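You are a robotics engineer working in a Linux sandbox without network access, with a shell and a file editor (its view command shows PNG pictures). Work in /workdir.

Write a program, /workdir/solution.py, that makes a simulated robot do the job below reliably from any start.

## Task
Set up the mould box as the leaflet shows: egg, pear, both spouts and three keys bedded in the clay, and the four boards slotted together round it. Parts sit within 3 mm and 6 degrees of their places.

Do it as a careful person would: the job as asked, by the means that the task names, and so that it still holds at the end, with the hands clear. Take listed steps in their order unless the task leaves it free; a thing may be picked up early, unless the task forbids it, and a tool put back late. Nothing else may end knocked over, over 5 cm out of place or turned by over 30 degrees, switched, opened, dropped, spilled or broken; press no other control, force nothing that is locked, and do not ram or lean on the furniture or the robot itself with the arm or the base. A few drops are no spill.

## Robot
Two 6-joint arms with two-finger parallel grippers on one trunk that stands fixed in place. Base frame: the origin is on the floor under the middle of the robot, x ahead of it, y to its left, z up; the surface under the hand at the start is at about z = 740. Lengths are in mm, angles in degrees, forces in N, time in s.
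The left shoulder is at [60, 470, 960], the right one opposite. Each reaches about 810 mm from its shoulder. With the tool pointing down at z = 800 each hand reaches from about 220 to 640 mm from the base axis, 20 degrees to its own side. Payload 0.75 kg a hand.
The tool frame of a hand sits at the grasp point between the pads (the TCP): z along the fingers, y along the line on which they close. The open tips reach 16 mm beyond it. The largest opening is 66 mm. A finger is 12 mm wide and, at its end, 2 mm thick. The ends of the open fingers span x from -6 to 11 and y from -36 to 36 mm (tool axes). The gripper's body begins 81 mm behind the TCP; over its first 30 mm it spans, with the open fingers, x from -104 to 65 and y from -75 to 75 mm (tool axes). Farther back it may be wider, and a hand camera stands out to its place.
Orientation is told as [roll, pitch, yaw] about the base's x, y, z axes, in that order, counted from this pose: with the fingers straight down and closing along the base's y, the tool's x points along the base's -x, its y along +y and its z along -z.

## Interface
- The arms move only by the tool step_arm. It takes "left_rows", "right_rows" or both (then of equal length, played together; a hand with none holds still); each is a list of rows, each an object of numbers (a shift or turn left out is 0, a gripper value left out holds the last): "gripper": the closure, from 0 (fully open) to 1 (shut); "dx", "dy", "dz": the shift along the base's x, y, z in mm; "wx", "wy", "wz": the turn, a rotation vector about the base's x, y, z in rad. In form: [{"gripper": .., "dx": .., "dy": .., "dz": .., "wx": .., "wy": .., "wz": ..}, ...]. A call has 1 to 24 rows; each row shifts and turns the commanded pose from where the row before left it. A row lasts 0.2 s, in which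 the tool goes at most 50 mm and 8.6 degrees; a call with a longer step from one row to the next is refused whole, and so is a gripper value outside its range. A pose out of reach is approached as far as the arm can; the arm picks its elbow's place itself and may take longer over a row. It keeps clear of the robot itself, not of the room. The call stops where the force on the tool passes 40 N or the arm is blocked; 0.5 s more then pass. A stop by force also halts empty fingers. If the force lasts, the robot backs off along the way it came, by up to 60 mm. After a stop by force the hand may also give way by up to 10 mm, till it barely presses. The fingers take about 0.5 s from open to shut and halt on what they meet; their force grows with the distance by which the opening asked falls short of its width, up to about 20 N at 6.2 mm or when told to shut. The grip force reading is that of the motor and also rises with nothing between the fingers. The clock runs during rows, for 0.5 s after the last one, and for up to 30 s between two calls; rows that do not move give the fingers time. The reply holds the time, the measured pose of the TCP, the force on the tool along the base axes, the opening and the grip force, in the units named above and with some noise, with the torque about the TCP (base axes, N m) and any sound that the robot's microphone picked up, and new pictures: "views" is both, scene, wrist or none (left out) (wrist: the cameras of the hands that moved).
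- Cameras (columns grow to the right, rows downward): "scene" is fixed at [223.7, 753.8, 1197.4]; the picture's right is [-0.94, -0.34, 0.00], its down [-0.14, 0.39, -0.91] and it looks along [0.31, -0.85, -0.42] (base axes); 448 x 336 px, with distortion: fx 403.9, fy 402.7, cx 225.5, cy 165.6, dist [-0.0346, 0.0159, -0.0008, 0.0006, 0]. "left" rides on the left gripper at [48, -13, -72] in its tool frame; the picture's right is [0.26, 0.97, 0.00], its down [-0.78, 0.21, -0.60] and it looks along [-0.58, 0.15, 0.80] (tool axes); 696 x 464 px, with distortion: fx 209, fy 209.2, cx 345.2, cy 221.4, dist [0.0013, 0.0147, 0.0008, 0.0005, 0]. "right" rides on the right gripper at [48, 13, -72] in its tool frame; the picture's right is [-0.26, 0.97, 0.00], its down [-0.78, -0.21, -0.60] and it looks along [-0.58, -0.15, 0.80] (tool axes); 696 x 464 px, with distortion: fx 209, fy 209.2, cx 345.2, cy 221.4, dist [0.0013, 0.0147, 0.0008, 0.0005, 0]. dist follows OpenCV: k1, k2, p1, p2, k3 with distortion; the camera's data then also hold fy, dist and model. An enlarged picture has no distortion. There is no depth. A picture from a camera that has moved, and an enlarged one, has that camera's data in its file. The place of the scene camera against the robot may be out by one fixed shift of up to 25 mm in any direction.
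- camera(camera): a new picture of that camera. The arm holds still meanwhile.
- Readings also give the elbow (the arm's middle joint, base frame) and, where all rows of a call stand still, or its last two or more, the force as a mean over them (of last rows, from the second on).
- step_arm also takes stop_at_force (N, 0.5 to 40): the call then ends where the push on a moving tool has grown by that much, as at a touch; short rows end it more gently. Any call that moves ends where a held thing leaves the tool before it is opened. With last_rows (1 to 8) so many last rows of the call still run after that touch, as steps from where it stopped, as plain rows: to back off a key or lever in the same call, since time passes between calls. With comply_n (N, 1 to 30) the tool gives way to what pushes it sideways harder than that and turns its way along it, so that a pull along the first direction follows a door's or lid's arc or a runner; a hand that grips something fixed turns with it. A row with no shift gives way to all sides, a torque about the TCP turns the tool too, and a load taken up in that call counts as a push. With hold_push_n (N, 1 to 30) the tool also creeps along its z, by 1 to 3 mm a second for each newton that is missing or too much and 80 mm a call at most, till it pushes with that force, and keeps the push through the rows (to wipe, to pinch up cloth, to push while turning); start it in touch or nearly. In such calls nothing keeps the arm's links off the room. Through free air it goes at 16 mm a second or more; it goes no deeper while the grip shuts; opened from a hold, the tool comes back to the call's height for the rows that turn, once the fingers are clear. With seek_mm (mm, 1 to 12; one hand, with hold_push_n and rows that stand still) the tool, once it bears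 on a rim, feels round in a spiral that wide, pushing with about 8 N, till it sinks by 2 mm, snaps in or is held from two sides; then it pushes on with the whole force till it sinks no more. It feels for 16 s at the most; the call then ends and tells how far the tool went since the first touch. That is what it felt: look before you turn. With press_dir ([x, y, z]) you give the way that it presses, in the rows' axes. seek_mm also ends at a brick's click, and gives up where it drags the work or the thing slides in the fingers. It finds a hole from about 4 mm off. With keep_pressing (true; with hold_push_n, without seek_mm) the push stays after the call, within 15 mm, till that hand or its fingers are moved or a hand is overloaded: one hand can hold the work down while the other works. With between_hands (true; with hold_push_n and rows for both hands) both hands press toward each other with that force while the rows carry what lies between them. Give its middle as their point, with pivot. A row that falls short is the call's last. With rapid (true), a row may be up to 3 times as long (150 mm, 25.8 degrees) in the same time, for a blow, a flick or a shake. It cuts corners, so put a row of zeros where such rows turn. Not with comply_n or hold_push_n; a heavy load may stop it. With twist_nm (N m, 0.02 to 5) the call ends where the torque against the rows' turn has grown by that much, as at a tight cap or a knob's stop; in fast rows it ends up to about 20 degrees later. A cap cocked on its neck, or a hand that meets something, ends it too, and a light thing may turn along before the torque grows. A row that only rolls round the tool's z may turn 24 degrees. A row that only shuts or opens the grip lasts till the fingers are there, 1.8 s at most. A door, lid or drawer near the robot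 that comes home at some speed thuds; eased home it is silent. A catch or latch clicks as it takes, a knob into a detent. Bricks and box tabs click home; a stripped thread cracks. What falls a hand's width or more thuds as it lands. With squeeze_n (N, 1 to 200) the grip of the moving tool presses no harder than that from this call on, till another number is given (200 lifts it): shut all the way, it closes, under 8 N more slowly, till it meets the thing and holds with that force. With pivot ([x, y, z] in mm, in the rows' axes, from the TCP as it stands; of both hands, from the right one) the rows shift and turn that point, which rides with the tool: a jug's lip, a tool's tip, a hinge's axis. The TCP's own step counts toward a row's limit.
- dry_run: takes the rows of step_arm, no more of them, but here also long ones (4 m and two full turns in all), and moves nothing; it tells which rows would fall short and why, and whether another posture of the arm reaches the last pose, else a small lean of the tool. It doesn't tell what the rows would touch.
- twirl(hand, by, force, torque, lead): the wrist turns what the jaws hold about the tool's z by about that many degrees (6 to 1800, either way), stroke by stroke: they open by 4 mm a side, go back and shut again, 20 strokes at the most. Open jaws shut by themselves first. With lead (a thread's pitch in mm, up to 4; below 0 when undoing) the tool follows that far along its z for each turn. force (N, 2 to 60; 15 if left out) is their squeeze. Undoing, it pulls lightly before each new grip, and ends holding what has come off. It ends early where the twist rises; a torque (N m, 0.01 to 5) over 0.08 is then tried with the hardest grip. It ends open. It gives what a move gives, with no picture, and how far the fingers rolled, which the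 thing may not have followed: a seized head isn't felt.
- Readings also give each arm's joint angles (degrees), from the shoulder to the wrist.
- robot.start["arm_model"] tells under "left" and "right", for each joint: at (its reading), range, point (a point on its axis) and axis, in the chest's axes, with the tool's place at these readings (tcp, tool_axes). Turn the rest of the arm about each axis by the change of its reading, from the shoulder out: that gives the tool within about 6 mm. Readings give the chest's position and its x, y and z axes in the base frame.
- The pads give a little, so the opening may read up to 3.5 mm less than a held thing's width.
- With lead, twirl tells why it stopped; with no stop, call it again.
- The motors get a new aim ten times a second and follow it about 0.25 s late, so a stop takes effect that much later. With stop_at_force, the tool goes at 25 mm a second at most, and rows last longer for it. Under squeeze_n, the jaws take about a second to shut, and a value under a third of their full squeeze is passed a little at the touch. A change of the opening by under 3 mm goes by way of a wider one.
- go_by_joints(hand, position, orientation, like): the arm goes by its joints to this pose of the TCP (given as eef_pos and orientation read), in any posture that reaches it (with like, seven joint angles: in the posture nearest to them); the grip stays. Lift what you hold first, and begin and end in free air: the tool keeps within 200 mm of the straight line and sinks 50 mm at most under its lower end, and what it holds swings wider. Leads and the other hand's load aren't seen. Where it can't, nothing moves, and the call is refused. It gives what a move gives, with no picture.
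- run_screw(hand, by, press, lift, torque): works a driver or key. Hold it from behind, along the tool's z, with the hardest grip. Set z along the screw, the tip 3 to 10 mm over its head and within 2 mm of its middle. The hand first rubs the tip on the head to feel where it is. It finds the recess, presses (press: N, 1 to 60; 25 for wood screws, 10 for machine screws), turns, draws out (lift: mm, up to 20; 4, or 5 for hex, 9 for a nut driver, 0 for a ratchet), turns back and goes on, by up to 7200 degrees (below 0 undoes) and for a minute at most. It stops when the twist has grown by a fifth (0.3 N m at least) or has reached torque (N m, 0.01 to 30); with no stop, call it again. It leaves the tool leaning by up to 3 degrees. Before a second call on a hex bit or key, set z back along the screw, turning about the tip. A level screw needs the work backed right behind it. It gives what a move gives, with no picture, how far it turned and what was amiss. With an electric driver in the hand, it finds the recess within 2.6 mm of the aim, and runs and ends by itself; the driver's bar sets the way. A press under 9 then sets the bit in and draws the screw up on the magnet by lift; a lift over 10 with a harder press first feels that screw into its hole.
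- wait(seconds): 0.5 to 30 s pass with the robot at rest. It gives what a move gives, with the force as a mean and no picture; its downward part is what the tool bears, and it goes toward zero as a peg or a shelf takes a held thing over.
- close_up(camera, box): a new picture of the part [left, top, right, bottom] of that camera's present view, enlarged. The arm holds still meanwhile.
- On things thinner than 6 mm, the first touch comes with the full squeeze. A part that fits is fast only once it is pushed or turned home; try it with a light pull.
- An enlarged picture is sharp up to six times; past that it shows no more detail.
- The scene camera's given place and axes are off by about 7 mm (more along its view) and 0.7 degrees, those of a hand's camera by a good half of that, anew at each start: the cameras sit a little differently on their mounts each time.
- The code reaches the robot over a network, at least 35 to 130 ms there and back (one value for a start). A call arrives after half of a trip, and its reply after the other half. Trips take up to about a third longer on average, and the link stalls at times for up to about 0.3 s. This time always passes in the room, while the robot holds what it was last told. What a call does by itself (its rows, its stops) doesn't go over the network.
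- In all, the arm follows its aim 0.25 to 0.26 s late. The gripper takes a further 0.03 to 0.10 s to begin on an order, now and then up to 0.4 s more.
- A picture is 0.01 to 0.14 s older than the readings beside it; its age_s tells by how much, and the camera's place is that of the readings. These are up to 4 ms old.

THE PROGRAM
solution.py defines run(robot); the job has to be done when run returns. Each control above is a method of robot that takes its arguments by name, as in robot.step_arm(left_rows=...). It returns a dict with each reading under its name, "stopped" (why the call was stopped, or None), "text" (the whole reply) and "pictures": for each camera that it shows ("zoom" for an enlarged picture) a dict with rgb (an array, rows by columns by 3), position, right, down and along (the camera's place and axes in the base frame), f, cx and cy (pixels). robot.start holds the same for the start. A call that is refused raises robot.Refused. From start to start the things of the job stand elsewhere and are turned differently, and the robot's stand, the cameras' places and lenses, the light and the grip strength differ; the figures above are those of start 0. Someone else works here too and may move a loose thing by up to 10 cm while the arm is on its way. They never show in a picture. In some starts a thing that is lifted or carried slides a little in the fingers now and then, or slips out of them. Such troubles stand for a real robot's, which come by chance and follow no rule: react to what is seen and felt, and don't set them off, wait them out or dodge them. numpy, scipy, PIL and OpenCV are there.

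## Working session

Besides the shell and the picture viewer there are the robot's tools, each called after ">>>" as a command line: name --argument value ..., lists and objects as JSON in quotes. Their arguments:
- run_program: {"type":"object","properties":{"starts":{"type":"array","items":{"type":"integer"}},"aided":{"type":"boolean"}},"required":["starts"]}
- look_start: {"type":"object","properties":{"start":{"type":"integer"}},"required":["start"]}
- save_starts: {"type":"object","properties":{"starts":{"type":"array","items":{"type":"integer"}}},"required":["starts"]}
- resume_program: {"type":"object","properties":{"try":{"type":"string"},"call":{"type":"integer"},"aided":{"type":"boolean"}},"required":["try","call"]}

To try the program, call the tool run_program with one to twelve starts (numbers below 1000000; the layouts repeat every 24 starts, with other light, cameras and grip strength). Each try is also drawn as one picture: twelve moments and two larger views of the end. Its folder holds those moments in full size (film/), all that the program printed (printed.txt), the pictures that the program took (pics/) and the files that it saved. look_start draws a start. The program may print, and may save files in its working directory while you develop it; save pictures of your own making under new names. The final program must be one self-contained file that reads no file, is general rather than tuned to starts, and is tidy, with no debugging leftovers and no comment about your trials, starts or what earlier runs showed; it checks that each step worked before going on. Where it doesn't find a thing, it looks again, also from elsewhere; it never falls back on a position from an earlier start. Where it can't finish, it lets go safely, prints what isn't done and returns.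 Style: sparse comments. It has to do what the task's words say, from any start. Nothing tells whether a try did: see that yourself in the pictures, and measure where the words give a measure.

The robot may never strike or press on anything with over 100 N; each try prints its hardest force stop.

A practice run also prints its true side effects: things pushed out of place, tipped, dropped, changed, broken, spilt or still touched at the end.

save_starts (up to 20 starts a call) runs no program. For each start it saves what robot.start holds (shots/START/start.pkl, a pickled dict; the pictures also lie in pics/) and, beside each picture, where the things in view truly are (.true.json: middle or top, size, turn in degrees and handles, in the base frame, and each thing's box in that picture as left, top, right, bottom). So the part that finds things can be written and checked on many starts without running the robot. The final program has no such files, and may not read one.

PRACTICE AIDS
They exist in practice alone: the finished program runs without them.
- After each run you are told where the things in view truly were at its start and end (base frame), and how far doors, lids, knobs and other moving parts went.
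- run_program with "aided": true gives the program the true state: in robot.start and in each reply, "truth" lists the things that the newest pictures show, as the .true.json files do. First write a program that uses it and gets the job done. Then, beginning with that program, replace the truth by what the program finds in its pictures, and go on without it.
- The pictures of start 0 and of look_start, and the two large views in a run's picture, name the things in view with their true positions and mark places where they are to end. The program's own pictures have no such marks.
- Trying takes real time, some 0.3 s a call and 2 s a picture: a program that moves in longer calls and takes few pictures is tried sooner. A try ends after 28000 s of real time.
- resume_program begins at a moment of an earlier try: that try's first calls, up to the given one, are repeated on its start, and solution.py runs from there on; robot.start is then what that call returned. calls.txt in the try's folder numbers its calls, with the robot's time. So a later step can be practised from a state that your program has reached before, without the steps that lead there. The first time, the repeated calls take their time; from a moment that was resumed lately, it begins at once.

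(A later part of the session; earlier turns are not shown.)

```bash
cd /workdir; grep -n "slide" solution.py dev/harness.py; cat dev/harness.py; cat dev/build.py
```

```text
solution.py:975:    def slide(self, T, dip=0):
solution.py:1902:        arm.slide(ends[best])
solution.py:1911:        arm.slide(shifted(start, shift), dip)
solution.py:2262:_slide = Arm.slide
solution.py:2263:def slide(self, T):
solution.py:2264:    k = len(MOVES); log("slide", self.hand, tool(self.pose), "to", T[:3, 3], "gap", self.gap)
solution.py:2265:    try: _slide(self, T)
solution.py:2267:Arm.slide = slide
dev/harness.py:93:_slide = Arm.slide
dev/harness.py:94:def slide(self, T):
dev/harness.py:95:    k = len(MOVES); log("slide", self.hand, tool(self.pose), "to", T[:3, 3], "gap", self.gap)
dev/harness.py:96:    try: _slide(self, T)
dev/harness.py:98:Arm.slide = slide


# ======================= development only
import pickle, os, io, time as _time
np.set_printoptions(precision=1, suppress=True, linewidth=200)
LOG = open("log.txt", "w", buffering=1)
class Counting:
    def __init__(s, robot): s.r, s.n, s.t, s.start, s.Refused, s.last = robot, 0, 0., robot.start, robot.Refused, robot.start; s.pics = 0
    def __getattr__(s, name):
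        f = getattr(s.r, name)
        def call(**k):
            s.n += 1
            r = f(**k); s.t = r.get("time_s", s.t) or s.t; s.last = r; s.pics += len(r.get("pictures") or {})
            for t in r.get("truth") or []: TRUTH[t["name"]] = [u for u in r["truth"] if u["name"] == t["name"]]
            return r
        return call
ROBOT = None; TRUTH = {}
def log(*a):
    print("%3d %5.0f" % (ROBOT.n, ROBOT.t), *[("%.2f" % v if isinstance(v, (float, np.floating)) else v) for v in a], file=LOG)
def six(T): return as_six(T) / [1, 1, 1, DEG, DEG, DEG]
def overlay(name, P, fits, text=""):
    im = P.rgb[..., ::-1].clip(0, 255).astype("u1").copy()
    for f in fits:
        if f is not None and hasattr(f, "detail"):
            for uv, g in zip(P.project(f.detail[0]), f.detail[1]):
                if abs(uv).max() < 3000: cv2.circle(im, (int(uv[0] * 4), int(uv[1] * 4)), 5, (255, 60, 0) if g > .2 else (0, 0, 255), -1, cv2.LINE_AA, 2)
    t = "%d %s %s" % (ROBOT.n, name, text + " ".join("%.2f" % f.support for f in fits if f is not None))
    cv2.putText(im, t, (5, 24), 0, .8, (0, 0, 0), 4); cv2.putText(im, t, (5, 24), 0, .8, (0, 255, 255), 2)
    cv2.imwrite("o%03d_%s.jpg" % (ROBOT.n, name), im, [cv2.IMWRITE_JPEG_QUALITY, 80])
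def spy(cls, name, after):
    f = getattr(cls, name)
    def g(self, *a, **k):
        r = f(self, *a, **k); after(self, r, *a, **k); return r
    setattr(cls, name, g)
def _s(self, r, view, *a, **k):
    if r: overlay("mould", view, [r]); log("mould", view.arm.hand if hasattr(view, "arm") else "scene", r.support, r.seen, six(inv(self.mould.pose @ CLAY_MIDDLE) @ r.pose @ CLAY_MIDDLE))
spy(World, "fit_mould", _s)
def _s(self, r, view, *a, **k): overlay("rack", view, [r]); log("rack", r.support, r.seen, six(r.pose))
spy(World, "fit_rack", _s)
def _s(self, r, arm): log("mount", arm.hand, six(arm.mount))
spy(World, "find_fingers", _s)
def _s(self, r): log("calibrated", six(self.mould.pose), *[(a.offsets / DEG, six(a.extra)) for a in self.arms])
spy(World, "study_mould", _s)
_fr = fit_resting
def fit_resting(view, kind, *a):
    r = _fr(view, kind, *a); overlay(kind, view, [r]); log("part", kind, r.support, r.seen, r.pose[:3, 3], heading(r.pose[:3, 2]) / DEG, np.arcsin(r.pose[2, 2].clip(-1, 1)) / DEG); return r
MOVES = []
def _s(self, r, path, **k): MOVES.append((ROBOT.n, self.hand, self.aim, self.q, self.goal, self.way, self.trim, self.force, self.moment))
spy(Arm, "follow", _s)
def _s(self, r, T, onward, *a):
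    ms = [m for m in MOVES[-4:] if np.allclose(m[4], self.goal)]
    log("arrive", r, *[self.frame_at(m[3])[:3, 3] - T[:3, 3] for m in ms], "way", self.way, "trim", np.round(self.trim / DEG, 2).tolist())
spy(Arm, "arrive", _s)
def _s(self, r, arm, views):
    for i, v in enumerate(views): overlay("held%d" % i, v, [r])
    one = Fit(views[:1], arm.held.shape, r.pose, [2, 2, 2, .05, .05, .05], 3, self.bodies())
    G = inv(arm.grasp); log("held", arm.held.kind, len(views), r.support, r.seen, "gap", arm.gap, "at", G[:3, 3], "axis", np.round(G[:3, 2], 3).tolist(), "shift", r.shift / [1, 1, 1, DEG, DEG, DEG], "one", one.pose[:3, 3] - r.pose[:3, 3], angle(one.pose[:3, 2], r.pose[:3, 2]) / DEG)
    keep("held", arm.held.kind, views, r.pose, self)
spy(World, "fit_held", _s)
KEPT = []
def against_truth(kind, pose, mould):
    name = NAMES[kind]
    if name in TRUTH and "mould board" in TRUTH:
        m = TRUTH["mould board"][0]; M = flat(*m["centre"][:2], m["yaw"] * DEG); mine = apply(inv(mould), pose[:3, 3])
        t = min(TRUTH[name], key=lambda t: norm(apply(inv(M), t["centre"]) - mine))
        log("  truth: est-true", mine - apply(inv(M), t["centre"]), "est", mine, "tilt", t["tilt"])
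LAST = {}
spy(World, "sight_mould", lambda self, r, view: LAST.update(mould=r))
def keep(what, kind, views, pose, w):
    if len(views) > 1: against_truth(kind, pose, LAST["mould"])
    KEPT.append((what, kind, ROBOT.n, [(cv2.imencode(".png", v.rgb.clip(0, 255).astype("u1"))[1], v.focal, v.centre, v.pose, v.cast, getattr(v, "gap", None), getattr(v, "tool", None), [(a.pose, round(a.gap)) for a in w.arms if not a.watching]) for v in views], pose, w.mould.pose, [(t.kind, t.pose, t.place) for t in w.things]))
HUNTS = []
def hunted(w, kind, views, fit):
    if len(views) < 2: return
    for i, v in enumerate(views): overlay("hunt%d" % i, v, [fit])
    log("hunt", kind, len(views), *([fit.support, fit.seen, fit.pose[:3, 3], "y", np.round(fit.pose[:3, 1], 2).tolist(), "z", np.round(fit.pose[:3, 2], 2).tolist()] if fit else []), "truth", [(t["centre"], t["tilt"]) for t in TRUTH.get(NAMES[kind], [])])
    HUNTS.append((kind, ROBOT.n, [(cv2.imencode(".png", v.rgb.clip(0, 255).astype("u1"))[1], v.focal, v.centre, v.pose, v.cast, v.gap, v.tool) for v in views], w.mould.pose, w.rack and w.rack.pose, [(t.kind, t.pose, t.place) for t in w.things], TRUTH.get(NAMES[kind]), TRUTH.get("mould board")))
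    pickle.dump(HUNTS, open("hunts.pkl", "wb"))
NAMES = {"long": "long board", "short": "short board", "key": "mould key", "spout": "pouring spout", "egg": "clay egg", "pear": "clay pear"}
def _s(self, r, arm, thing): log("refit", thing.kind, thing.pose[:3, 3])
spy(World, "refit", _s)
def tool(T): return "at %s lean %.0f to %.0f camx %.0f" % (T[:3, 3], np.arccos(-T[2, 2]) / DEG, heading(T[:3, 2]) / DEG, heading(T[:3, 0]) / DEG)
def _s(self, r, index): log("=== plan", index, r[1].kind, r[0].hand, "cost", self.detail, len(r[3][0]), tool(r[2]))
spy(Job, "plan", _s)
def _s(self, r, arm, poses, onward): log("delivery station", r[0], "of", len(poses), "raised", r[2], tool(poses[r[0]] @ r[1] @ arm.grasp))
spy(Job, "delivery", _s)
_lower = Job.lower
def lower(self, arm, stages, *a):
    k = len(MOVES); miss = getattr(self, "detail", None); r = _lower(self, arm, stages, *a); M = self.mould.pose[:3, :3]
    log("lower", r, "miss", miss, *[(arm.frame_at(m[3])[:3, 3] - arm.frame_at(m[4])[:3, 3]) @ M for m in MOVES[k:]], "F", arm.force); self.detail = None
    return r
Job.lower = lower
_slide = Arm.slide
def slide(self, T):
    k = len(MOVES); log("slide", self.hand, tool(self.pose), "to", T[:3, 3], "gap", self.gap)
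    try: _slide(self, T)
    finally: log("slid", *[(self.frame_at(m[3])[:3, 3] - self.frame_at(m[4])[:3, 3], m[7]) for m in MOVES[k:]], "gap", self.gap)
Arm.slide = slide
def hook(self, thing, fit, views, shift, turn):
    for i, v in enumerate(views): overlay("set%d_%d" % (i, thing.place), v, [fit])
    log("set", thing.place, thing.kind, thing.seated, fit.support, "off", shift, "turn", turn / DEG, len(views)); keep("set", thing.kind, views, fit.pose, self)
Job.detail_hook = hook
_advance = Job.advance
def advance(self, index):
    if not self.occupant(index) and not os.path.exists("state_%d.pkl" % index): checkpoint(self, index)
    return _advance(self, index)
Job.advance = advance
class Pk(pickle.Pickler):
    def persistent_id(s, o):
        if o is ROBOT: return "ROBOT"
        if isinstance(o, (Faceted, Turned)):
            for k, v in [*SHAPES.items(), ("stand", SPOUT_STAND), ("platform", PLATFORM[0])]:
                if o is v: return "shape " + k
        if isinstance(o, type) and o.__name__ in ("Job", "Arm", "Thing"): return "class " + o.__name__
class Upk(pickle.Unpickler):
    def persistent_load(s, k):
        return ROBOT if k == "ROBOT" else globals()[k[6:]] if k[:5] == "class" else {**SHAPES, "stand": SPOUT_STAND, "platform": PLATFORM[0]}[k[6:]]
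def checkpoint(job, name):
    job.detail = None
    with open("state_%s.pkl" % name, "wb") as f: Pk(f).dump((job, ROBOT.n))
    log("checkpoint", name)
def finish():
    pickle.dump(KEPT, open("kept.pkl", "wb")); pickle.dump(MOVES, open("moves.pkl", "wb"))
STATE = None
class Enough(Exception): pass
COUNT = [0, 8]
def troubled(error):
    log("TROUBLE", error); COUNT[0] += 1
    if COUNT[0] >= COUNT[1]: raise Enough(str(error))
def begin(robot):
    global ROBOT
    import base64, zlib
    ROBOT = Counting(robot)
    if STATE:
        ROBOT.start = {"pictures": pickle.loads(zlib.decompress(base64.b64decode(LENSES)))}
        job, ROBOT.n = Upk(io.BytesIO(zlib.decompress(base64.b64decode(STATE)))).load()
    else:
        job = Job(ROBOT)
    pickle.dump({c: {**p, "rgb": 0 * p["rgb"]} for c, p in ROBOT.start["pictures"].items()}, open("lenses.pkl", "wb"))
    return job
import sys,os,base64,pickle,zlib
PARTS='p1_math p2a_colour p2_shapes p3_fit p4_things p5_plan p6_arm p7_find p8_world p9_job'.split()
s=''.join(open(f'/workdir/dev/{p}.py').read() for p in PARTS)
args=[a for a in sys.argv[1:] if ':' not in a]; res=[a for a in sys.argv[1:] if ':' in a]
if args:
    s+=open('/workdir/dev/harness.py').read()
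    if res:
        d,k=res[0].split(':'); d='/workdir/runs/'+d; n=int(d.split('start')[1].split('_')[0])
        if os.path.exists(d+'/lenses.pkl'): L=open(d+'/lenses.pkl','rb').read()
        else:
            P=pickle.load(open(f'/workdir/shots/{n}/start.pkl','rb'))['pictures']
            L=pickle.dumps({c:{**p,'rgb':0*p['rgb']} for c,p in P.items()})
        enc=lambda b: repr(base64.b64encode(zlib.compress(b)))
        s+=f"STATE = {enc(open(f'{d}/state_{k}.pkl','rb').read())}\nLENSES = {enc(L)}\n"
        print([l.split()[0] for l in open(d+'/log.txt') if l.split()[2:]==['checkpoint',k]])
    s+=''.join(open(f'/workdir/dev/{p}.py').read() for p in args)
else:
    s=''.join(l for l in s.splitlines(True) if 'self.detail' not in l)
compile(s,'solution.py','exec'); open('/workdir/solution.py','w').write(s); print(len(s.splitlines()),'lines')
```

```bash
cd /workdir; sed -i 's/^def slide(self, T):/def slide(self, T, *a):/; s/try: _slide(self, T)$/try: _slide(self, T, *a)/' dev/harness.py; python3 dev/build.py x_inject x_dropb; ./L 028_start37 "draw|hook|calibrated|slide"
```

```text
2340 lines
 31 49 calibrated [570.3 -56.8 740. -0. -0. -92.6] ([-1.5, 0.2, -0.1, 4.2, 0.4, -1.5], [0.4, 0.3, -0.4, 0.1, -0.4, -0. ]) ([-1. , -0.2, 0. , 3. , 1.5, -1.5], [0. , 0.2, 0.5, 0. , -0.5, -0. ])
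 53 104 draw mould 0 0.00 0 25.80
 53 104 draw mould 38 0.00 4 22.14
 53 104 draw mould 38 -20.00 6 22.14
 53 104 draw mould 38 20.00 6 22.14
 53 104 draw mould 80 0.00 17 22.14
 53 104 draw mould 80 -20.00 15 22.14
 53 104 draw mould 80 20.00 15 22.14
 53 104 draw mould 120 0.00 20 22.14
 53 104 draw mould 120 -20.00 52 22.14
 53 104 draw mould 120 20.00 22 22.14
 53 104 hook right [-0. -1. -0.] 2.00 at [478.3 -55.4 770.6] lean 17 to -3 camx 87 [ 2.8 -92. 30.6 -0. 178. 26.6]
```

>>> run_program --starts '[37,41]' --aided true

```text
start 37: the program ran to its end; ended at 2037 s after 750 calls; force stops 0; side effects: mld key on the floor; picture: runs/029_start37/film.png
truly, at the start (base frame, mm): mould board middle [575.0, -58.0, 763.0], turned -92.0 degrees; clay egg middle [554.0, -405.0, 759.0], turned 30.0 degrees; pouring spout middle [424.0, -321.0, 774.0], turned -84.0 degrees; clay pear middle [390.0, -149.0, 757.0], turned 124.0 degrees; pouring spout middle [436.0, -430.0, 774.0], turned -84.0 degrees; mould key middle [383.0, -14.0, 753.0], turned 177.0 degrees; mould key middle [617.0, -304.0, 753.0], turned 49.0 degrees; mould key middle [286.0, -49.0, 753.0], turned 123.0 degrees; long board middle [466.0, 192.0, 788.0], turned -73.0 degrees; short board middle [510.0, 205.0, 788.0], turned -73.0 degrees; long board middle [554.0, 218.0, 788.0], turned -73.0 degrees; short board middle [598.0, 232.0, 788.0], turned -73.0 degrees; board rack middle [532.0, 212.0, 754.0], turned -73.0 degrees; model rest middle [413.0, -347.0, 755.0], turned -84.0 degrees; key block middle [556.0, -294.0, 748.0], turned -83.0 degrees
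truly, at the end (base frame, mm): mould board middle [546.0, -62.0, 763.0], turned -92.0 degrees; clay egg middle [554.0, -405.0, 759.0], turned 30.0 degrees; pouring spout middle [424.0, -321.0, 774.0], turned -84.0 degrees; clay pear middle [390.0, -149.0, 757.0], turned 124.0 degrees; pouring spout middle [436.0, -430.0, 774.0], turned -84.0 degrees; mould key middle [383.0, -14.0, 753.0], turned 177.0 degrees; mould key middle [617.0, -304.0, 753.0], turned 49.0 degrees; long board middle [288.0, -26.0, 744.0], turned -62.0 degrees; short board middle [509.0, 205.0, 788.0], turned -73.0 degrees; long board middle [609.0, -65.0, 798.0], turned -92.0 degrees; short board middle [597.0, 231.0, 788.0], turned -73.0 degrees; leaflet middle [808.0, -113.0, 873.0], turned -88.0 degrees; key block middle [556.0, -294.0, 748.0], turned -83.0 degrees; board rack middle [531.0, 212.0, 754.0], turned -73.0 degrees; model rest middle [413.0, -347.0, 755.0], turned -84.0 degrees
Trying again: injected
Trying again: no long was found
Trying again: no long was found
Trying again: no long was found
Trying again: no long was found
Trying again: no long was found
Trying again: no long was found
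Trying again: no long was found
Trying again: no long was found
Trying again: no long was found
enough: no long was found
750 2037.0

start 41: the program ran to its end; ended at 707 s after 353 calls; force stops 0; side effects: none; picture: runs/029_start41/film.png
truly, at the start (base frame, mm): mould board middle [597.0, -57.0, 763.0], turned -88.0 degrees; clay egg middle [433.0, -366.0, 759.0], turned -153.0 degrees; pouring spout middle [511.0, -303.0, 774.0], turned -90.0 degrees; clay pear middle [584.0, -427.0, 757.0], turned 105.0 degrees; pouring spout middle [510.0, -413.0, 774.0], turned -90.0 degrees; mould key middle [387.0, -72.0, 753.0], turned 43.0 degrees; mould key middle [361.0, -306.0, 753.0], turned 166.0 degrees; mould key middle [339.0, -156.0, 753.0], turned -112.0 degrees; long board middle [421.0, 131.0, 788.0], turned -61.0 degrees; short board middle [461.0, 153.0, 788.0], turned -61.0 degrees; long board middle [501.0, 175.0, 788.0], turned -61.0 degrees; short board middle [541.0, 198.0, 788.0], turned -61.0 degrees; model rest middle [497.0, -328.0, 755.0], turned -90.0 degrees; board rack middle [481.0, 164.0, 754.0], turned -61.0 degrees; key block middle [605.0, -285.0, 748.0], turned -90.0 degrees
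truly, at the end (base frame, mm): mould board middle [525.0, -74.0, 763.0], turned -88.0 degrees; clay egg middle [433.0, -366.0, 759.0], turned -153.0 degrees; pouring spout middle [511.0, -303.0, 774.0], turned -90.0 degrees; clay pear middle [584.0, -427.0, 757.0], turned 105.0 degrees; pouring spout middle [510.0, -413.0, 774.0], turned -90.0 degrees; mould key middle [405.0, -76.0, 753.0], turned 24.0 degrees; mould key middle [361.0, -306.0, 753.0], turned 166.0 degrees; mould key middle [339.0, -156.0, 753.0], turned -112.0 degrees; long board middle [462.0, -78.0, 798.0], turned -88.0 degrees; short board middle [277.0, -79.0, 744.0], turned 174.0 degrees; long board middle [588.0, -72.0, 798.0], turned -88.0 degrees; short board middle [528.0, -148.0, 798.0], turned -178.0 degrees; model rest middle [497.0, -328.0, 755.0], turned -90.0 degrees; key block middle [614.0, -279.0, 748.0], turned -92.0 degrees
Trying again: injected
Trying again: injected
Trying again: injected
Trying again: the left arm stopped: stopped in row 3 (left hand): the held thing left the tool; the commanded pose is now the measured one
Trying again: the right arm stopped: stopped in row 24 (right hand): the held thing left the tool; the commanded pose is now the measured one
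Trying again: the right arm stopped: stopped in row 4 (right hand): the held thing left the tool; the commanded pose is now the measured one
Trying again: the short is not where it was
Trying again: no hand can take the short
Trying again: no hand can take the short
Trying again: no hand can take the short
Trying again: no hand can take the short
Trying again: no hand can take the short
enough: no hand can take the short
353 706.5
```

```bash
cd /workdir; ./L 029_start37 "plan|lower|set |TROUBLE|hunt|INJECT|hook|slid|mould now" 0 260 330
```

```text
 53 105 hook right [-0. -1. -0.] 2.00 at [478.1 -54.9 770.6] lean 17 to -3 camx 87 [ 2.8 -92. 30.6 -0. 178. 26.6]
 59 119 slide right at [478.3 -55. 771.6] lean 17 to -2 camx 87 to [436.3 -53.1 771.6] gap 46.10
 64 127 slid ([10.2, -0. , -4.3], [10.2, 6.4, -0.7]) ([15.7, -6.8, -1.9], [13.3, 6.6, -1.2]) ([16.3, -10.2, -1.7], [12.5, 4.9, -1.7]) ([14.5, -11.6, -1.1], [12.9, 4. , -0.6]) ([12.5, -11. , -1. ], [12. , 1.2, -1.2]) gap 48.10
 69 132 mould now [541.5 -60.6 740. -0. -0. -92.6]
 69 132 === plan 7 long left cost 12.06 26 at [463.7 191.4 824. ] lean 0 to 0 camx 106
 80 158 INJECT drop long at [323.9 -2.4 871.7] from mould 10 14
 83 162 TROUBLE injected
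 88 167 hunt long 2 0.43 1307.92 [ 724.3 -144.1 768.7] y [0.0, 0.29, 0.96] z [0.91, -0.4, 0.12] truth [[327.0, -7.0, 780.0], 0), [554.0, 218.0, 788.0], 0)]
 92 181 hunt long 3 0.48 1072.36 [741. -20. 750.6] y [-0.1, -0.02, -0.99] z [0.99, -0.01, -0.1] truth [[327.0, -7.0, 780.0], 0), [554.0, 218.0, 788.0], 0)]
113 226 hunt long 2 0.37 1563.60 [722.6 -12.3 771.7] y [0.26, -0.03, 0.96] z [0.96, 0.05, -0.26] truth [[327.0, -7.0, 780.0], 0), [554.0, 218.0, 788.0], 0)]
115 233 hunt long 3 0.33 2365.24 [727.2 -53.2 796.3] y [0.73, 0.03, -0.68] z [-0.68, -0.02, -0.73] truth [[327.0, -7.0, 780.0], 0), [554.0, 218.0, 788.0], 0)]
119 244 hunt long 2 0.33 1841.71 [721.2 -6.7 804. ] y [0.77, -0.01, -0.63] z [-0.63, -0.03, -0.77] truth [[327.0, -7.0, 780.0], 0), [554.0, 218.0, 788.0], 0)]
121 250 hunt long 3 0.34 2522.40 [742.9 -15.7 747.2] y [0.17, -0.0, 0.98] z [0.98, 0.03, -0.17] truth [[327.0, -7.0, 780.0], 0), [554.0, 218.0, 788.0], 0)]
142 315 hunt long 2 0.41 1732.03 [747.3 -0.5 737.9] y [-0.15, -0.04, -0.99] z [0.99, 0.01, -0.15] truth [[327.0, -7.0, 780.0], 0), [554.0, 218.0, 788.0], 0)]
145 328 hunt long 3 0.32 2316.68 [742.1 -66.5 751.7] y [-0.08, -0.09, -0.99] z [-1.0, 0.05, 0.08] truth [[327.0, -7.0, 780.0], 0), [554.0, 218.0, 788.0], 0)]
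151 347 hunt long 2 0.38 1428.42 [717.9 9.7 773.5] y [-0.27, 0.1, -0.96] z [0.95, 0.16, -0.26] truth [[327.0, -7.0, 780.0], 0), [554.0, 218.0, 788.0], 0)]
154 362 hunt long 3 0.39 2273.95 [733.3 -17.1 753.8] y [0.23, 0.06, 0.97] z [0.97, -0.03, -0.23] truth [[327.0, -7.0, 780.0], 0), [554.0, 218.0, 788.0], 0)]
154 362 === plan 7 long left cost 12.13 27 at [551.3 219.1 824.2] lean 7 to -74 camx 106
169 403 lower True miss None [1.2 1.3 4.8] [1.5 1.6 4.2] F [ 0.4 -0.6 6.9]
172 408 === plan 7 long right cost 7.05 1 at [346.1 -33.7 810. ] lean 42 to 120 camx 120
214 490 lower True miss ([0. , -0.1, -0.6], (0.2569114639223374)) [-0.1 0.7 1.5] [0.2 0.9 2.4] [ 1. 0.3 -0.5] [ 1.8 2.5 -1.7] [0.9 1.7 2.9] [1.5 0.5 2.5] [1.1 1.3 2.1] F [-9.1 -3.4 1. ]
219 495 set 7 long True 0.69 off [-0.3 0.6 -0.1] turn 0.18 2
219 495 TROUBLE no long was found
242 538 hunt long 2 0.11 1032.69 [ 640.9 -927.4 801.2] y [0.29, -0.73, -0.62] z [-0.51, 0.43, -0.74] truth [[288.0, -26.0, 744.0], 90), [609.0, -65.0, 798.0], 0)]
244 544 hunt long 3 0.13 1979.16 [ 698.5 -891. 751.4] y [0.04, 0.0, 1.0] z [-0.91, -0.4, 0.04] truth [[288.0, -26.0, 744.0], 90), [609.0, -65.0, 798.0], 0)]
249 556 hunt long 2 0.37 1734.24 [725.3 -2.3 795.4] y [0.73, 0.01, -0.69] z [-0.69, -0.02, -0.73] truth [[288.0, -26.0, 744.0], 90), [609.0, -65.0, 798.0], 0)]
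253 572 hunt long 3 0.34 2554.08 [724.6 -4.6 796.2] y [0.72, 0.05, -0.69] z [-0.69, -0.01, -0.73] truth [[288.0, -26.0, 744.0], 90), [609.0, -65.0, 798.0], 0)]
```

```bash
cd /workdir; ./L 029_start41 "plan|lower|set |TROUBLE|hunt|INJECT|hook|slid|mould now|deliv|held" 0 400 260
```

```text
 51 92 hook right [-0. -1. -0.] 2.51 at [511.9 -59.8 770.1] lean 19 to 27 camx 94 [ 5. -91.8 30.1 1.8 -170.2 -25.4]
 56 104 slide right at [513.9 -60.1 771.2] lean 19 to 27 camx 94 to [435.8 -91.1 771.2] gap 45.90
 64 116 slid ([10.5, 0.1, -4.1], [11.2, 7.6, -1.4]) ([10.6, -5.6, -2.1], [12.6, 7.2, -2.1]) ([9.9, -7.6, -0.6], [12.2, 6. , -1.5]) ([8.7, -7.4, 0.1], [12.9, 5.7, -2.3]) ([7.1, -6.1, 0.8], [10.9, 3.2, -0.3]) ([6.3, -4.3, 1.3], [12.1, 4.4, -1.1]) ([5.6, -2.1, 2.
 69 121 mould now [532.6 -71.9 740. 0. 0. -88.2]
 69 121 === plan 7 long left cost 12.33 25 at [427.1 132.4 824. ] lean 0 to 0 camx 119
 79 145 held long 1 0.84 184.39 gap 8.10 at [ 1.8 -0.6 32.2] axis [-0.006, 0.009, -1.0] shift [-1.2 -0.4 -4.1 0.4 0.3 -0.3] one [-0.4 -0.4 0.4] 0.69
 79 145 delivery station 13 of 25 raised 0.00 at [327.1 34.7 812.2] lean 1 to -3 camx 120
 80 147 INJECT drop long at [406.4 110.9 822.4] from mould 2 9
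 83 150 TROUBLE injected
 88 156 hunt long 2 0.87 1436.34 [406.4 117.5 788.6] y [0.87, 0.5, -0.06] z [0.01, 0.11, 0.99] truth [[400.0, 115.0, 789.0], 6), [501.0, 175.0, 788.0], 0)]
 88 156 === plan 7 long left cost 12.33 25 at [506.3 174.2 824. ] lean 0 to 0 camx 119
 96 179 held long 1 0.89 214.95 gap 8.90 at [ 2.5 -0.1 34.2] axis [0.008, -0.001, -1.0] shift [ 0.3 -0.2 -0.7 0.2 -0.2 0.4] one [-0.1 -0.1 -0. ] 0.19
 96 179 delivery station 13 of 25 raised 0.00 at [327.5 33.7 814.2] lean 0 to 128 camx 120
 98 184 held long 1 0.83 210.95 gap 8.90 at [ 2.5 -0.1 34.2] axis [0.009, -0.001, -1.0] shift [ 0.1 0. 0. 0. -0.1 -0. ] one [-1.2 -0.6 0.3] 1.85
102 192 lower True miss None [-0.1 0.7 1.8] [0.5 0.7 4. ] F [1.1 1.9 3.9]
105 196 === plan 7 long right cost 7.33 1 at [345.2 3.7 810. ] lean 42 to 120 camx 120
115 219 held long 1 0.88 239.83 gap 8.10 at [ 6.5 0.4 48.9] axis [0.667, -0.005, -0.745] shift [-0.2 0.3 1.2 -0.1 0.2 -0.1] one [ 0.2 -0.6 -0.2] 0.66
115 219 delivery station 0 of 1 raised 0.00 at [ 596.6 -107.4 830.2] lean 42 to 92 camx 91
119 229 held long 2 0.75 1004.50 gap 8.10 at [ 0.3 0.1 51.4] axis [0.733, -0.001, -0.68] shift [-2.9 -0.3 2.2 0. -5.3 0.3] one [ 0.7 -0.2 0.8] 1.10
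125 238 held long 2 0.70 1000.36 gap 8.10 at [-0.2 0. 51.5] axis [0.732, -0.002, -0.681] shift [-0.5 -0.1 0.1 -0.1 0.1 0. ] one [ 0.7 -0.2 1.1] 1.00
132 250 lower True miss ([-0.8, -0. , -0.5], (0.42765730024904036)) [ 1.2 -0.7 -1.5] [ 1.5 -0.5 -0.1] [ 1.5 -0.4 -0.1] [ 2.5 2.5 -1.2] [2.1 2.1 2.3] [1.3 1.1 0.5] [1.3 1.2 3.2] F [-3.7 -1.5 0.7]
137 254 set 7 long True 0.84 off [-1.2 0.6 0. ] turn 0.19 2
137 254 === plan 8 long left cost 6.95 1 at [389.5 150.5 817.9] lean 34 to -65 camx -58
148 285 held long 1 0.87 234.82 gap 8.90 at [15.4 -1.1 44.5] axis [0.462, 0.017, -0.887] shift [-0.6 -0.7 0.2 1. 0.4 0.2] one [ 0.2 0.2 -0.1] 0.44
148 285 delivery station 0 of 1 raised 0.00 at [466.3 -37.7 830.4] lean 28 to -90 camx -88
149 287 INJECT drop long at [452.4 -30.4 861.2] from mould 7 10
152 290 TROUBLE injected
157 295 hunt long 2 0.86 1479.17 [356.5 -38.1 746.7] y [0.01, -0.0, -1.0] z [-0.98, 0.22, -0.01] truth [[351.0, -43.0, 744.0], 90), [588.0, -71.0, 798.0], 0)]
157 295 === plan 8 long left cost 27.71 25 at [348.1 52.3 759.2] lean 37 to -13 camx 167
165 316 held long 1 0.78 347.25 gap 15.40 at [-18.7 -86.5 30. ] axis [0.816, 0.004, -0.578] shift [-2.2 -0. 3.6 0.4 -0.4 -0. ] one [ 0.3 -0. -0.2] 0.20
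165 316 delivery station 2 of 25 raised 0.00 at [ 267.7 -205.6 813. ] lean 55 to -91 camx -90
168 325 held long 1 0.79 346.01 gap 15.40 at [-17. -86.9 27.9] axis [0.803, 0.007, -0.596] shift [ 1.2 -0.3 -2.3 0.1 1.3 0.1] one [0.1 0.2 0.4] 0.17
173 335 lower False miss None [-0.9 0.2 -0.3] [2.7 1. 7.2] F [-2.2 5.2 5.1]
176 340 === plan 8 long right cost 0.32 1 at [ 361.8 -222.8 814.8] lean 14 to 180 camx -180
187 367 held long 1 0.96 183.32 gap 8.90 at [-1.5 -0.3 32.7] axis [0.24, 0.001, -0.971] shift [ 0.5 -0.3 -1.7 0.3 0.4 0.1] one [0.6 0.1 0.6] 0.06
187 367 delivery station 0 of 1 raised 0.00 at [468.3 -78.3 830.1] lean 14 to 92 camx 92
191 377 held long 2 0.90 1042.47 gap 8.90 at [-2.1 0.1 30. ] axis [0.264, 0.002, -0.964] shift [-0.1 0.3 -2.6 0.1 -1.4 -0.1] one [-0.9 -0.1 -1. ] 1.25
194 380 held long 2 0.91 1024.72 gap 8.90 at [-2.2 -0. 28.8] axis [0.259, 0.01, -0.966] shift [-0.3 0.4 -3.7 0.6 -1.1 -0.1] one [ 1.5 -1.1 -1.1] 2.51
201 391 lower True miss ([-0.6, -0.4, -0.5], (0.07692377040968529)) [ 0.5 -0.3 -0.3] [ 0.9 -0.6 -1. ] [ 1.2 -1.1 -0.3] [-0.2 -1.7 -0.6] [ 0.3 -1.3 -0. ] [ 0.7 -0.3 0.1] [ 0.7 -0.3 1.5] F [-0.3 -2. 3. ]
206 396 set 8 long True 0.82 off [0.5 0.5 0.4] turn 0.58 2
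206 396 === plan 9 short left cost 5.40 27 at [466.3 155.6 824.2] lean 7 to -61 camx 119
215 417 held short 1 0.83 165.48 gap 8.10 at [ 5.5 0.1 35.2] axis [-0.122, 0.002, -0.993] shift [ 0.1 0.2 0.4 0.1 -0. -0.1] one [-0. 0. -0.5] 1.17
215 417 delivery station 10 of 27 raised 0.00 at [329.8 -1.1 815.6] lean 7 to -90 camx 90
216 421 INJECT drop short at [328.8 -1.6 804.2] from mould 17 17
219 424 TROUBLE injected
220 426 delivery station 9 of 26 raised 0.00 at [329.8 -1.1 815.6] lean 7 to -90 camx 90
223 429 held short 1 0.86 154.76 gap 7.00 at [ 5.5 -1.8 38.1] axis [-0.116, -0.023, -0.993] shift [ 0.2 -2.5 2.9 -1.4 -0.3 0. ] one [-0. 0. 0.1] 1.23
224 430 TROUBLE the left arm stopped: stopped in row 3 (left hand): the held thing left the tool; the commanded pose is now the measured one
231 444 hunt short 2 0.91 973.87 [329.2 -1.7 782.6] y [1.0, -0.01, 0.0] z [-0.0, 0.01, 1.0] truth [[323.0, -4.0, 780.0], 0), [541.0, 198.0, 788.0], 0)]
231 444 === plan 9 short right cost 0.31 1 at [329.1 -8. 817.5] lean 14 to 89 camx 89
239 462 held short 1 0.89 176.63 gap 7.80 at [-5.9 1. 45.4] axis [0.286, 0.002, -0.958] shift [-2.1 1.1 9.7 -0. -2.5 -0.3] one [-0.3 0.1 -3.9] 0.97
239 462 delivery station 0 of 1 raised 0.00 at [ 526.6 -143.5 843.2] lean 17 to 1 camx 2
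240 468 TROUBLE the right arm stopped: stopped in row 24 (right hand): the held thing left the tool; the commanded pose is now the measured one
245 474 hunt short 2 0.60 649.09 [ 500.1 -293.5 755.2] y [-0.17, -0.09, -0.98] z [-0.99, 0.04, 0.16] truth [[282.0, -27.0, 780.0], 180), [541.0, 198.0, 788.0], 0)]
249 487 hunt short 3 0.56 1725.66 [ 546.4 -251.9 753.9] y [-0.01, 0.11, 0.99] z [0.06, 0.99, -0.11] truth [[282.0, -27.0, 780.0], 180), [541.0, 198.0, 788.0], 0)]
249 487 === plan 9 short left cost 5.40 27 at [547.6 199.6 824.2] lean 7 to -61 camx 119
257 508 held short 1 0.95 170.69 gap 8.10 at [ 5.6 -0.1 36.7] axis [-0.116, 0.003, -0.993] shift [ 0.1 0. 1.1 0.1 -0.5 0. ] one [-0. -0. -0.] 0.65
257 508 delivery station 10 of 27 raised 0.00 at [329.9 -1.3 817.1] lean 7 to -89 camx 90
259 514 held short 1 0.87 178.89 gap 8.10 at [ 4.6 0.5 38.5] axis [-0.06, 0.01, -0.998] shift [ 0.3 0.7 1.7 0.3 -3.2 -1.5] one [0.1 0.9 0.5] 3.90
264 524 lower False miss None [1.8 0.8 5.6] [ 3.8 1.9 13.3] F [ 0.2 0.8 16.5]
267 528 === plan 9 short right cost 0.40 1 at [332.4 -5.5 816.2] lean 14 to 90 camx -90
277 550 held short 1 0.84 120.55 gap 8.10 at [ 6.3 0.1 31.2] axis [-0.296, 0.005, -0.955] shift [-1.9 0.2 -4.4 0.2 3.3 -0.4] one [ 0. 0.8 -0.7] 1.55
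277 550 delivery station 0 of 1 raised 0.00 at [ 530.7 -144.7 829.6] lean 17 to 3 camx -178
282 562 held short 2 0.89 806.75 gap 8.10 at [ 8.2 -0.6 30.6] axis [-0.324, 0.02, -0.946] shift [ 1.4 -0.4 -0.5 0.9 1.7 0.1] one [-0. -0.1 -1.1] 0.58
288 571 held short 2 0.88 812.86 gap 8.10 at [ 8.1 -0.6 30.7] axis [-0.325, 0.017, -0.946] shift [ 1.3 -0.4 -0.4 0.8 1.8 0.2] one [-0. -0.1 -0.9] 0.56
300 591 lower True miss ([0. , -0.1, -0.7], (0.23401238016514864)) [ 0.8 0.1 -0.5] [0.9 0.6 0.6] [0.8 0. 0.1] [-0. -0.5 -0.3] [-0. -0.1 -0.4] [-0.3 -0.2 -0.1] [-0.1 -0.1 0.1] [ 0.2 -0.4 -0.3] [ 0.2 -0.4 -0.3] [ 0.4 -0.1 -1.3] [ 1. -0.1 -0.3] [0.9 0.2 1.1] F [-
305 597 set 9 short True 0.87 off [0.7 0.4 0.4] turn 0.86 2
305 597 === plan 10 short right cost 96.76 27 at [ 620.7 -286.2 769.4] lean 24 to 84 camx 87
312 618 TROUBLE the right arm stopped: stopped in row 4 (right hand): the held thing left the tool; the commanded pose is now the measured one
314 621 === plan 10 short right cost 98.08 27 at [ 626.1 -277.1 769.4] lean 25 to 89 camx -90
318 632 TROUBLE the short is not where it was
325 642 hunt short 2 0.35 697.95 [ 503.2 -351.2 752.2] y [-0.31, 0.0, 0.95] z [0.95, -0.0, 0.31] truth [[277.0, -79.0, 744.0], 90), [528.0, -148.0, 798.0], 1)]
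327 648 hunt short 3 0.77 729.93 [ 504.9 -291.3 743.7] y [-0.0, -0.01, -1.0] z [1.0, -0.0, -0.0] truth [[277.0, -79.0, 744.0], 90), [528.0, -148.0, 798.0], 1)]
327 648 TROUBLE no hand can take the short
332 658 hunt short 2 0.78 495.10 [ 505.2 -292.1 743.4] y [-0.01, -0.01, 1.0] z [1.0, -0.0, 0.01] truth [[277.0, -79.0, 744.0], 90), [528.0, -148.0, 798.0], 1)]
334 663 hunt short 3 0.67 932.31 [ 505.3 -292.2 744.9] y [-0.0, 0.02, 1.0] z [1.0, -0.0, 0.0] truth [[277.0, -79.0, 744.0], 90), [528.0, -148.0, 798.0], 1)]
334 663 TROUBLE no hand can take the short
339 673 hunt short 2 0.79 510.45 [ 504.8 -291.4 741.7] y [0.01, 0.01, -1.0] z [-1.0, 0.01, -0.01] truth [[277.0, -79.0, 744.0], 90), [528.0, -148.0, 798.0], 1)]
341 678 hunt short 3 0.71 972.17 [ 504.4 -353.8 745.2] y [0.04, 0.01, -1.0] z [-1.0, 0.01, -0.04] truth [[277.0, -79.0, 744.0], 90), [528.0, -148.0, 798.0], 1)]
341 678 TROUBLE no hand can take the short
346 689 hunt short 2 0.82 576.85 [ 505.6 -291.2 740.2] y [0.0, 0.05, -1.0] z [-1.0, 0.0, -0.0] truth [[277.0, -79.0, 744.0], 90), [528.0, -148.0, 798.0], 1)]
346 689 TROUBLE no hand can take the short
351 700 hunt short 2 0.53 693.37 [ 506.7 -292.2 749.3] y [0.27, 0.02, 0.96] z [-0.96, 0.0, 0.27] truth [[277.0, -79.0, 744.0], 90), [528.0, -148.0, 798.0], 1)]
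353 706 hunt short 3 0.59 752.34 [ 505.3 -292. 741.9] y [0.01, 0.02, -1.0] z [-1.0, 0.0, -0.01] truth [[277.0, -79.0, 744.0], 90), [528.0, -148.0, 798.0], 1)]
353 706 TROUBLE no hand can take the short
```

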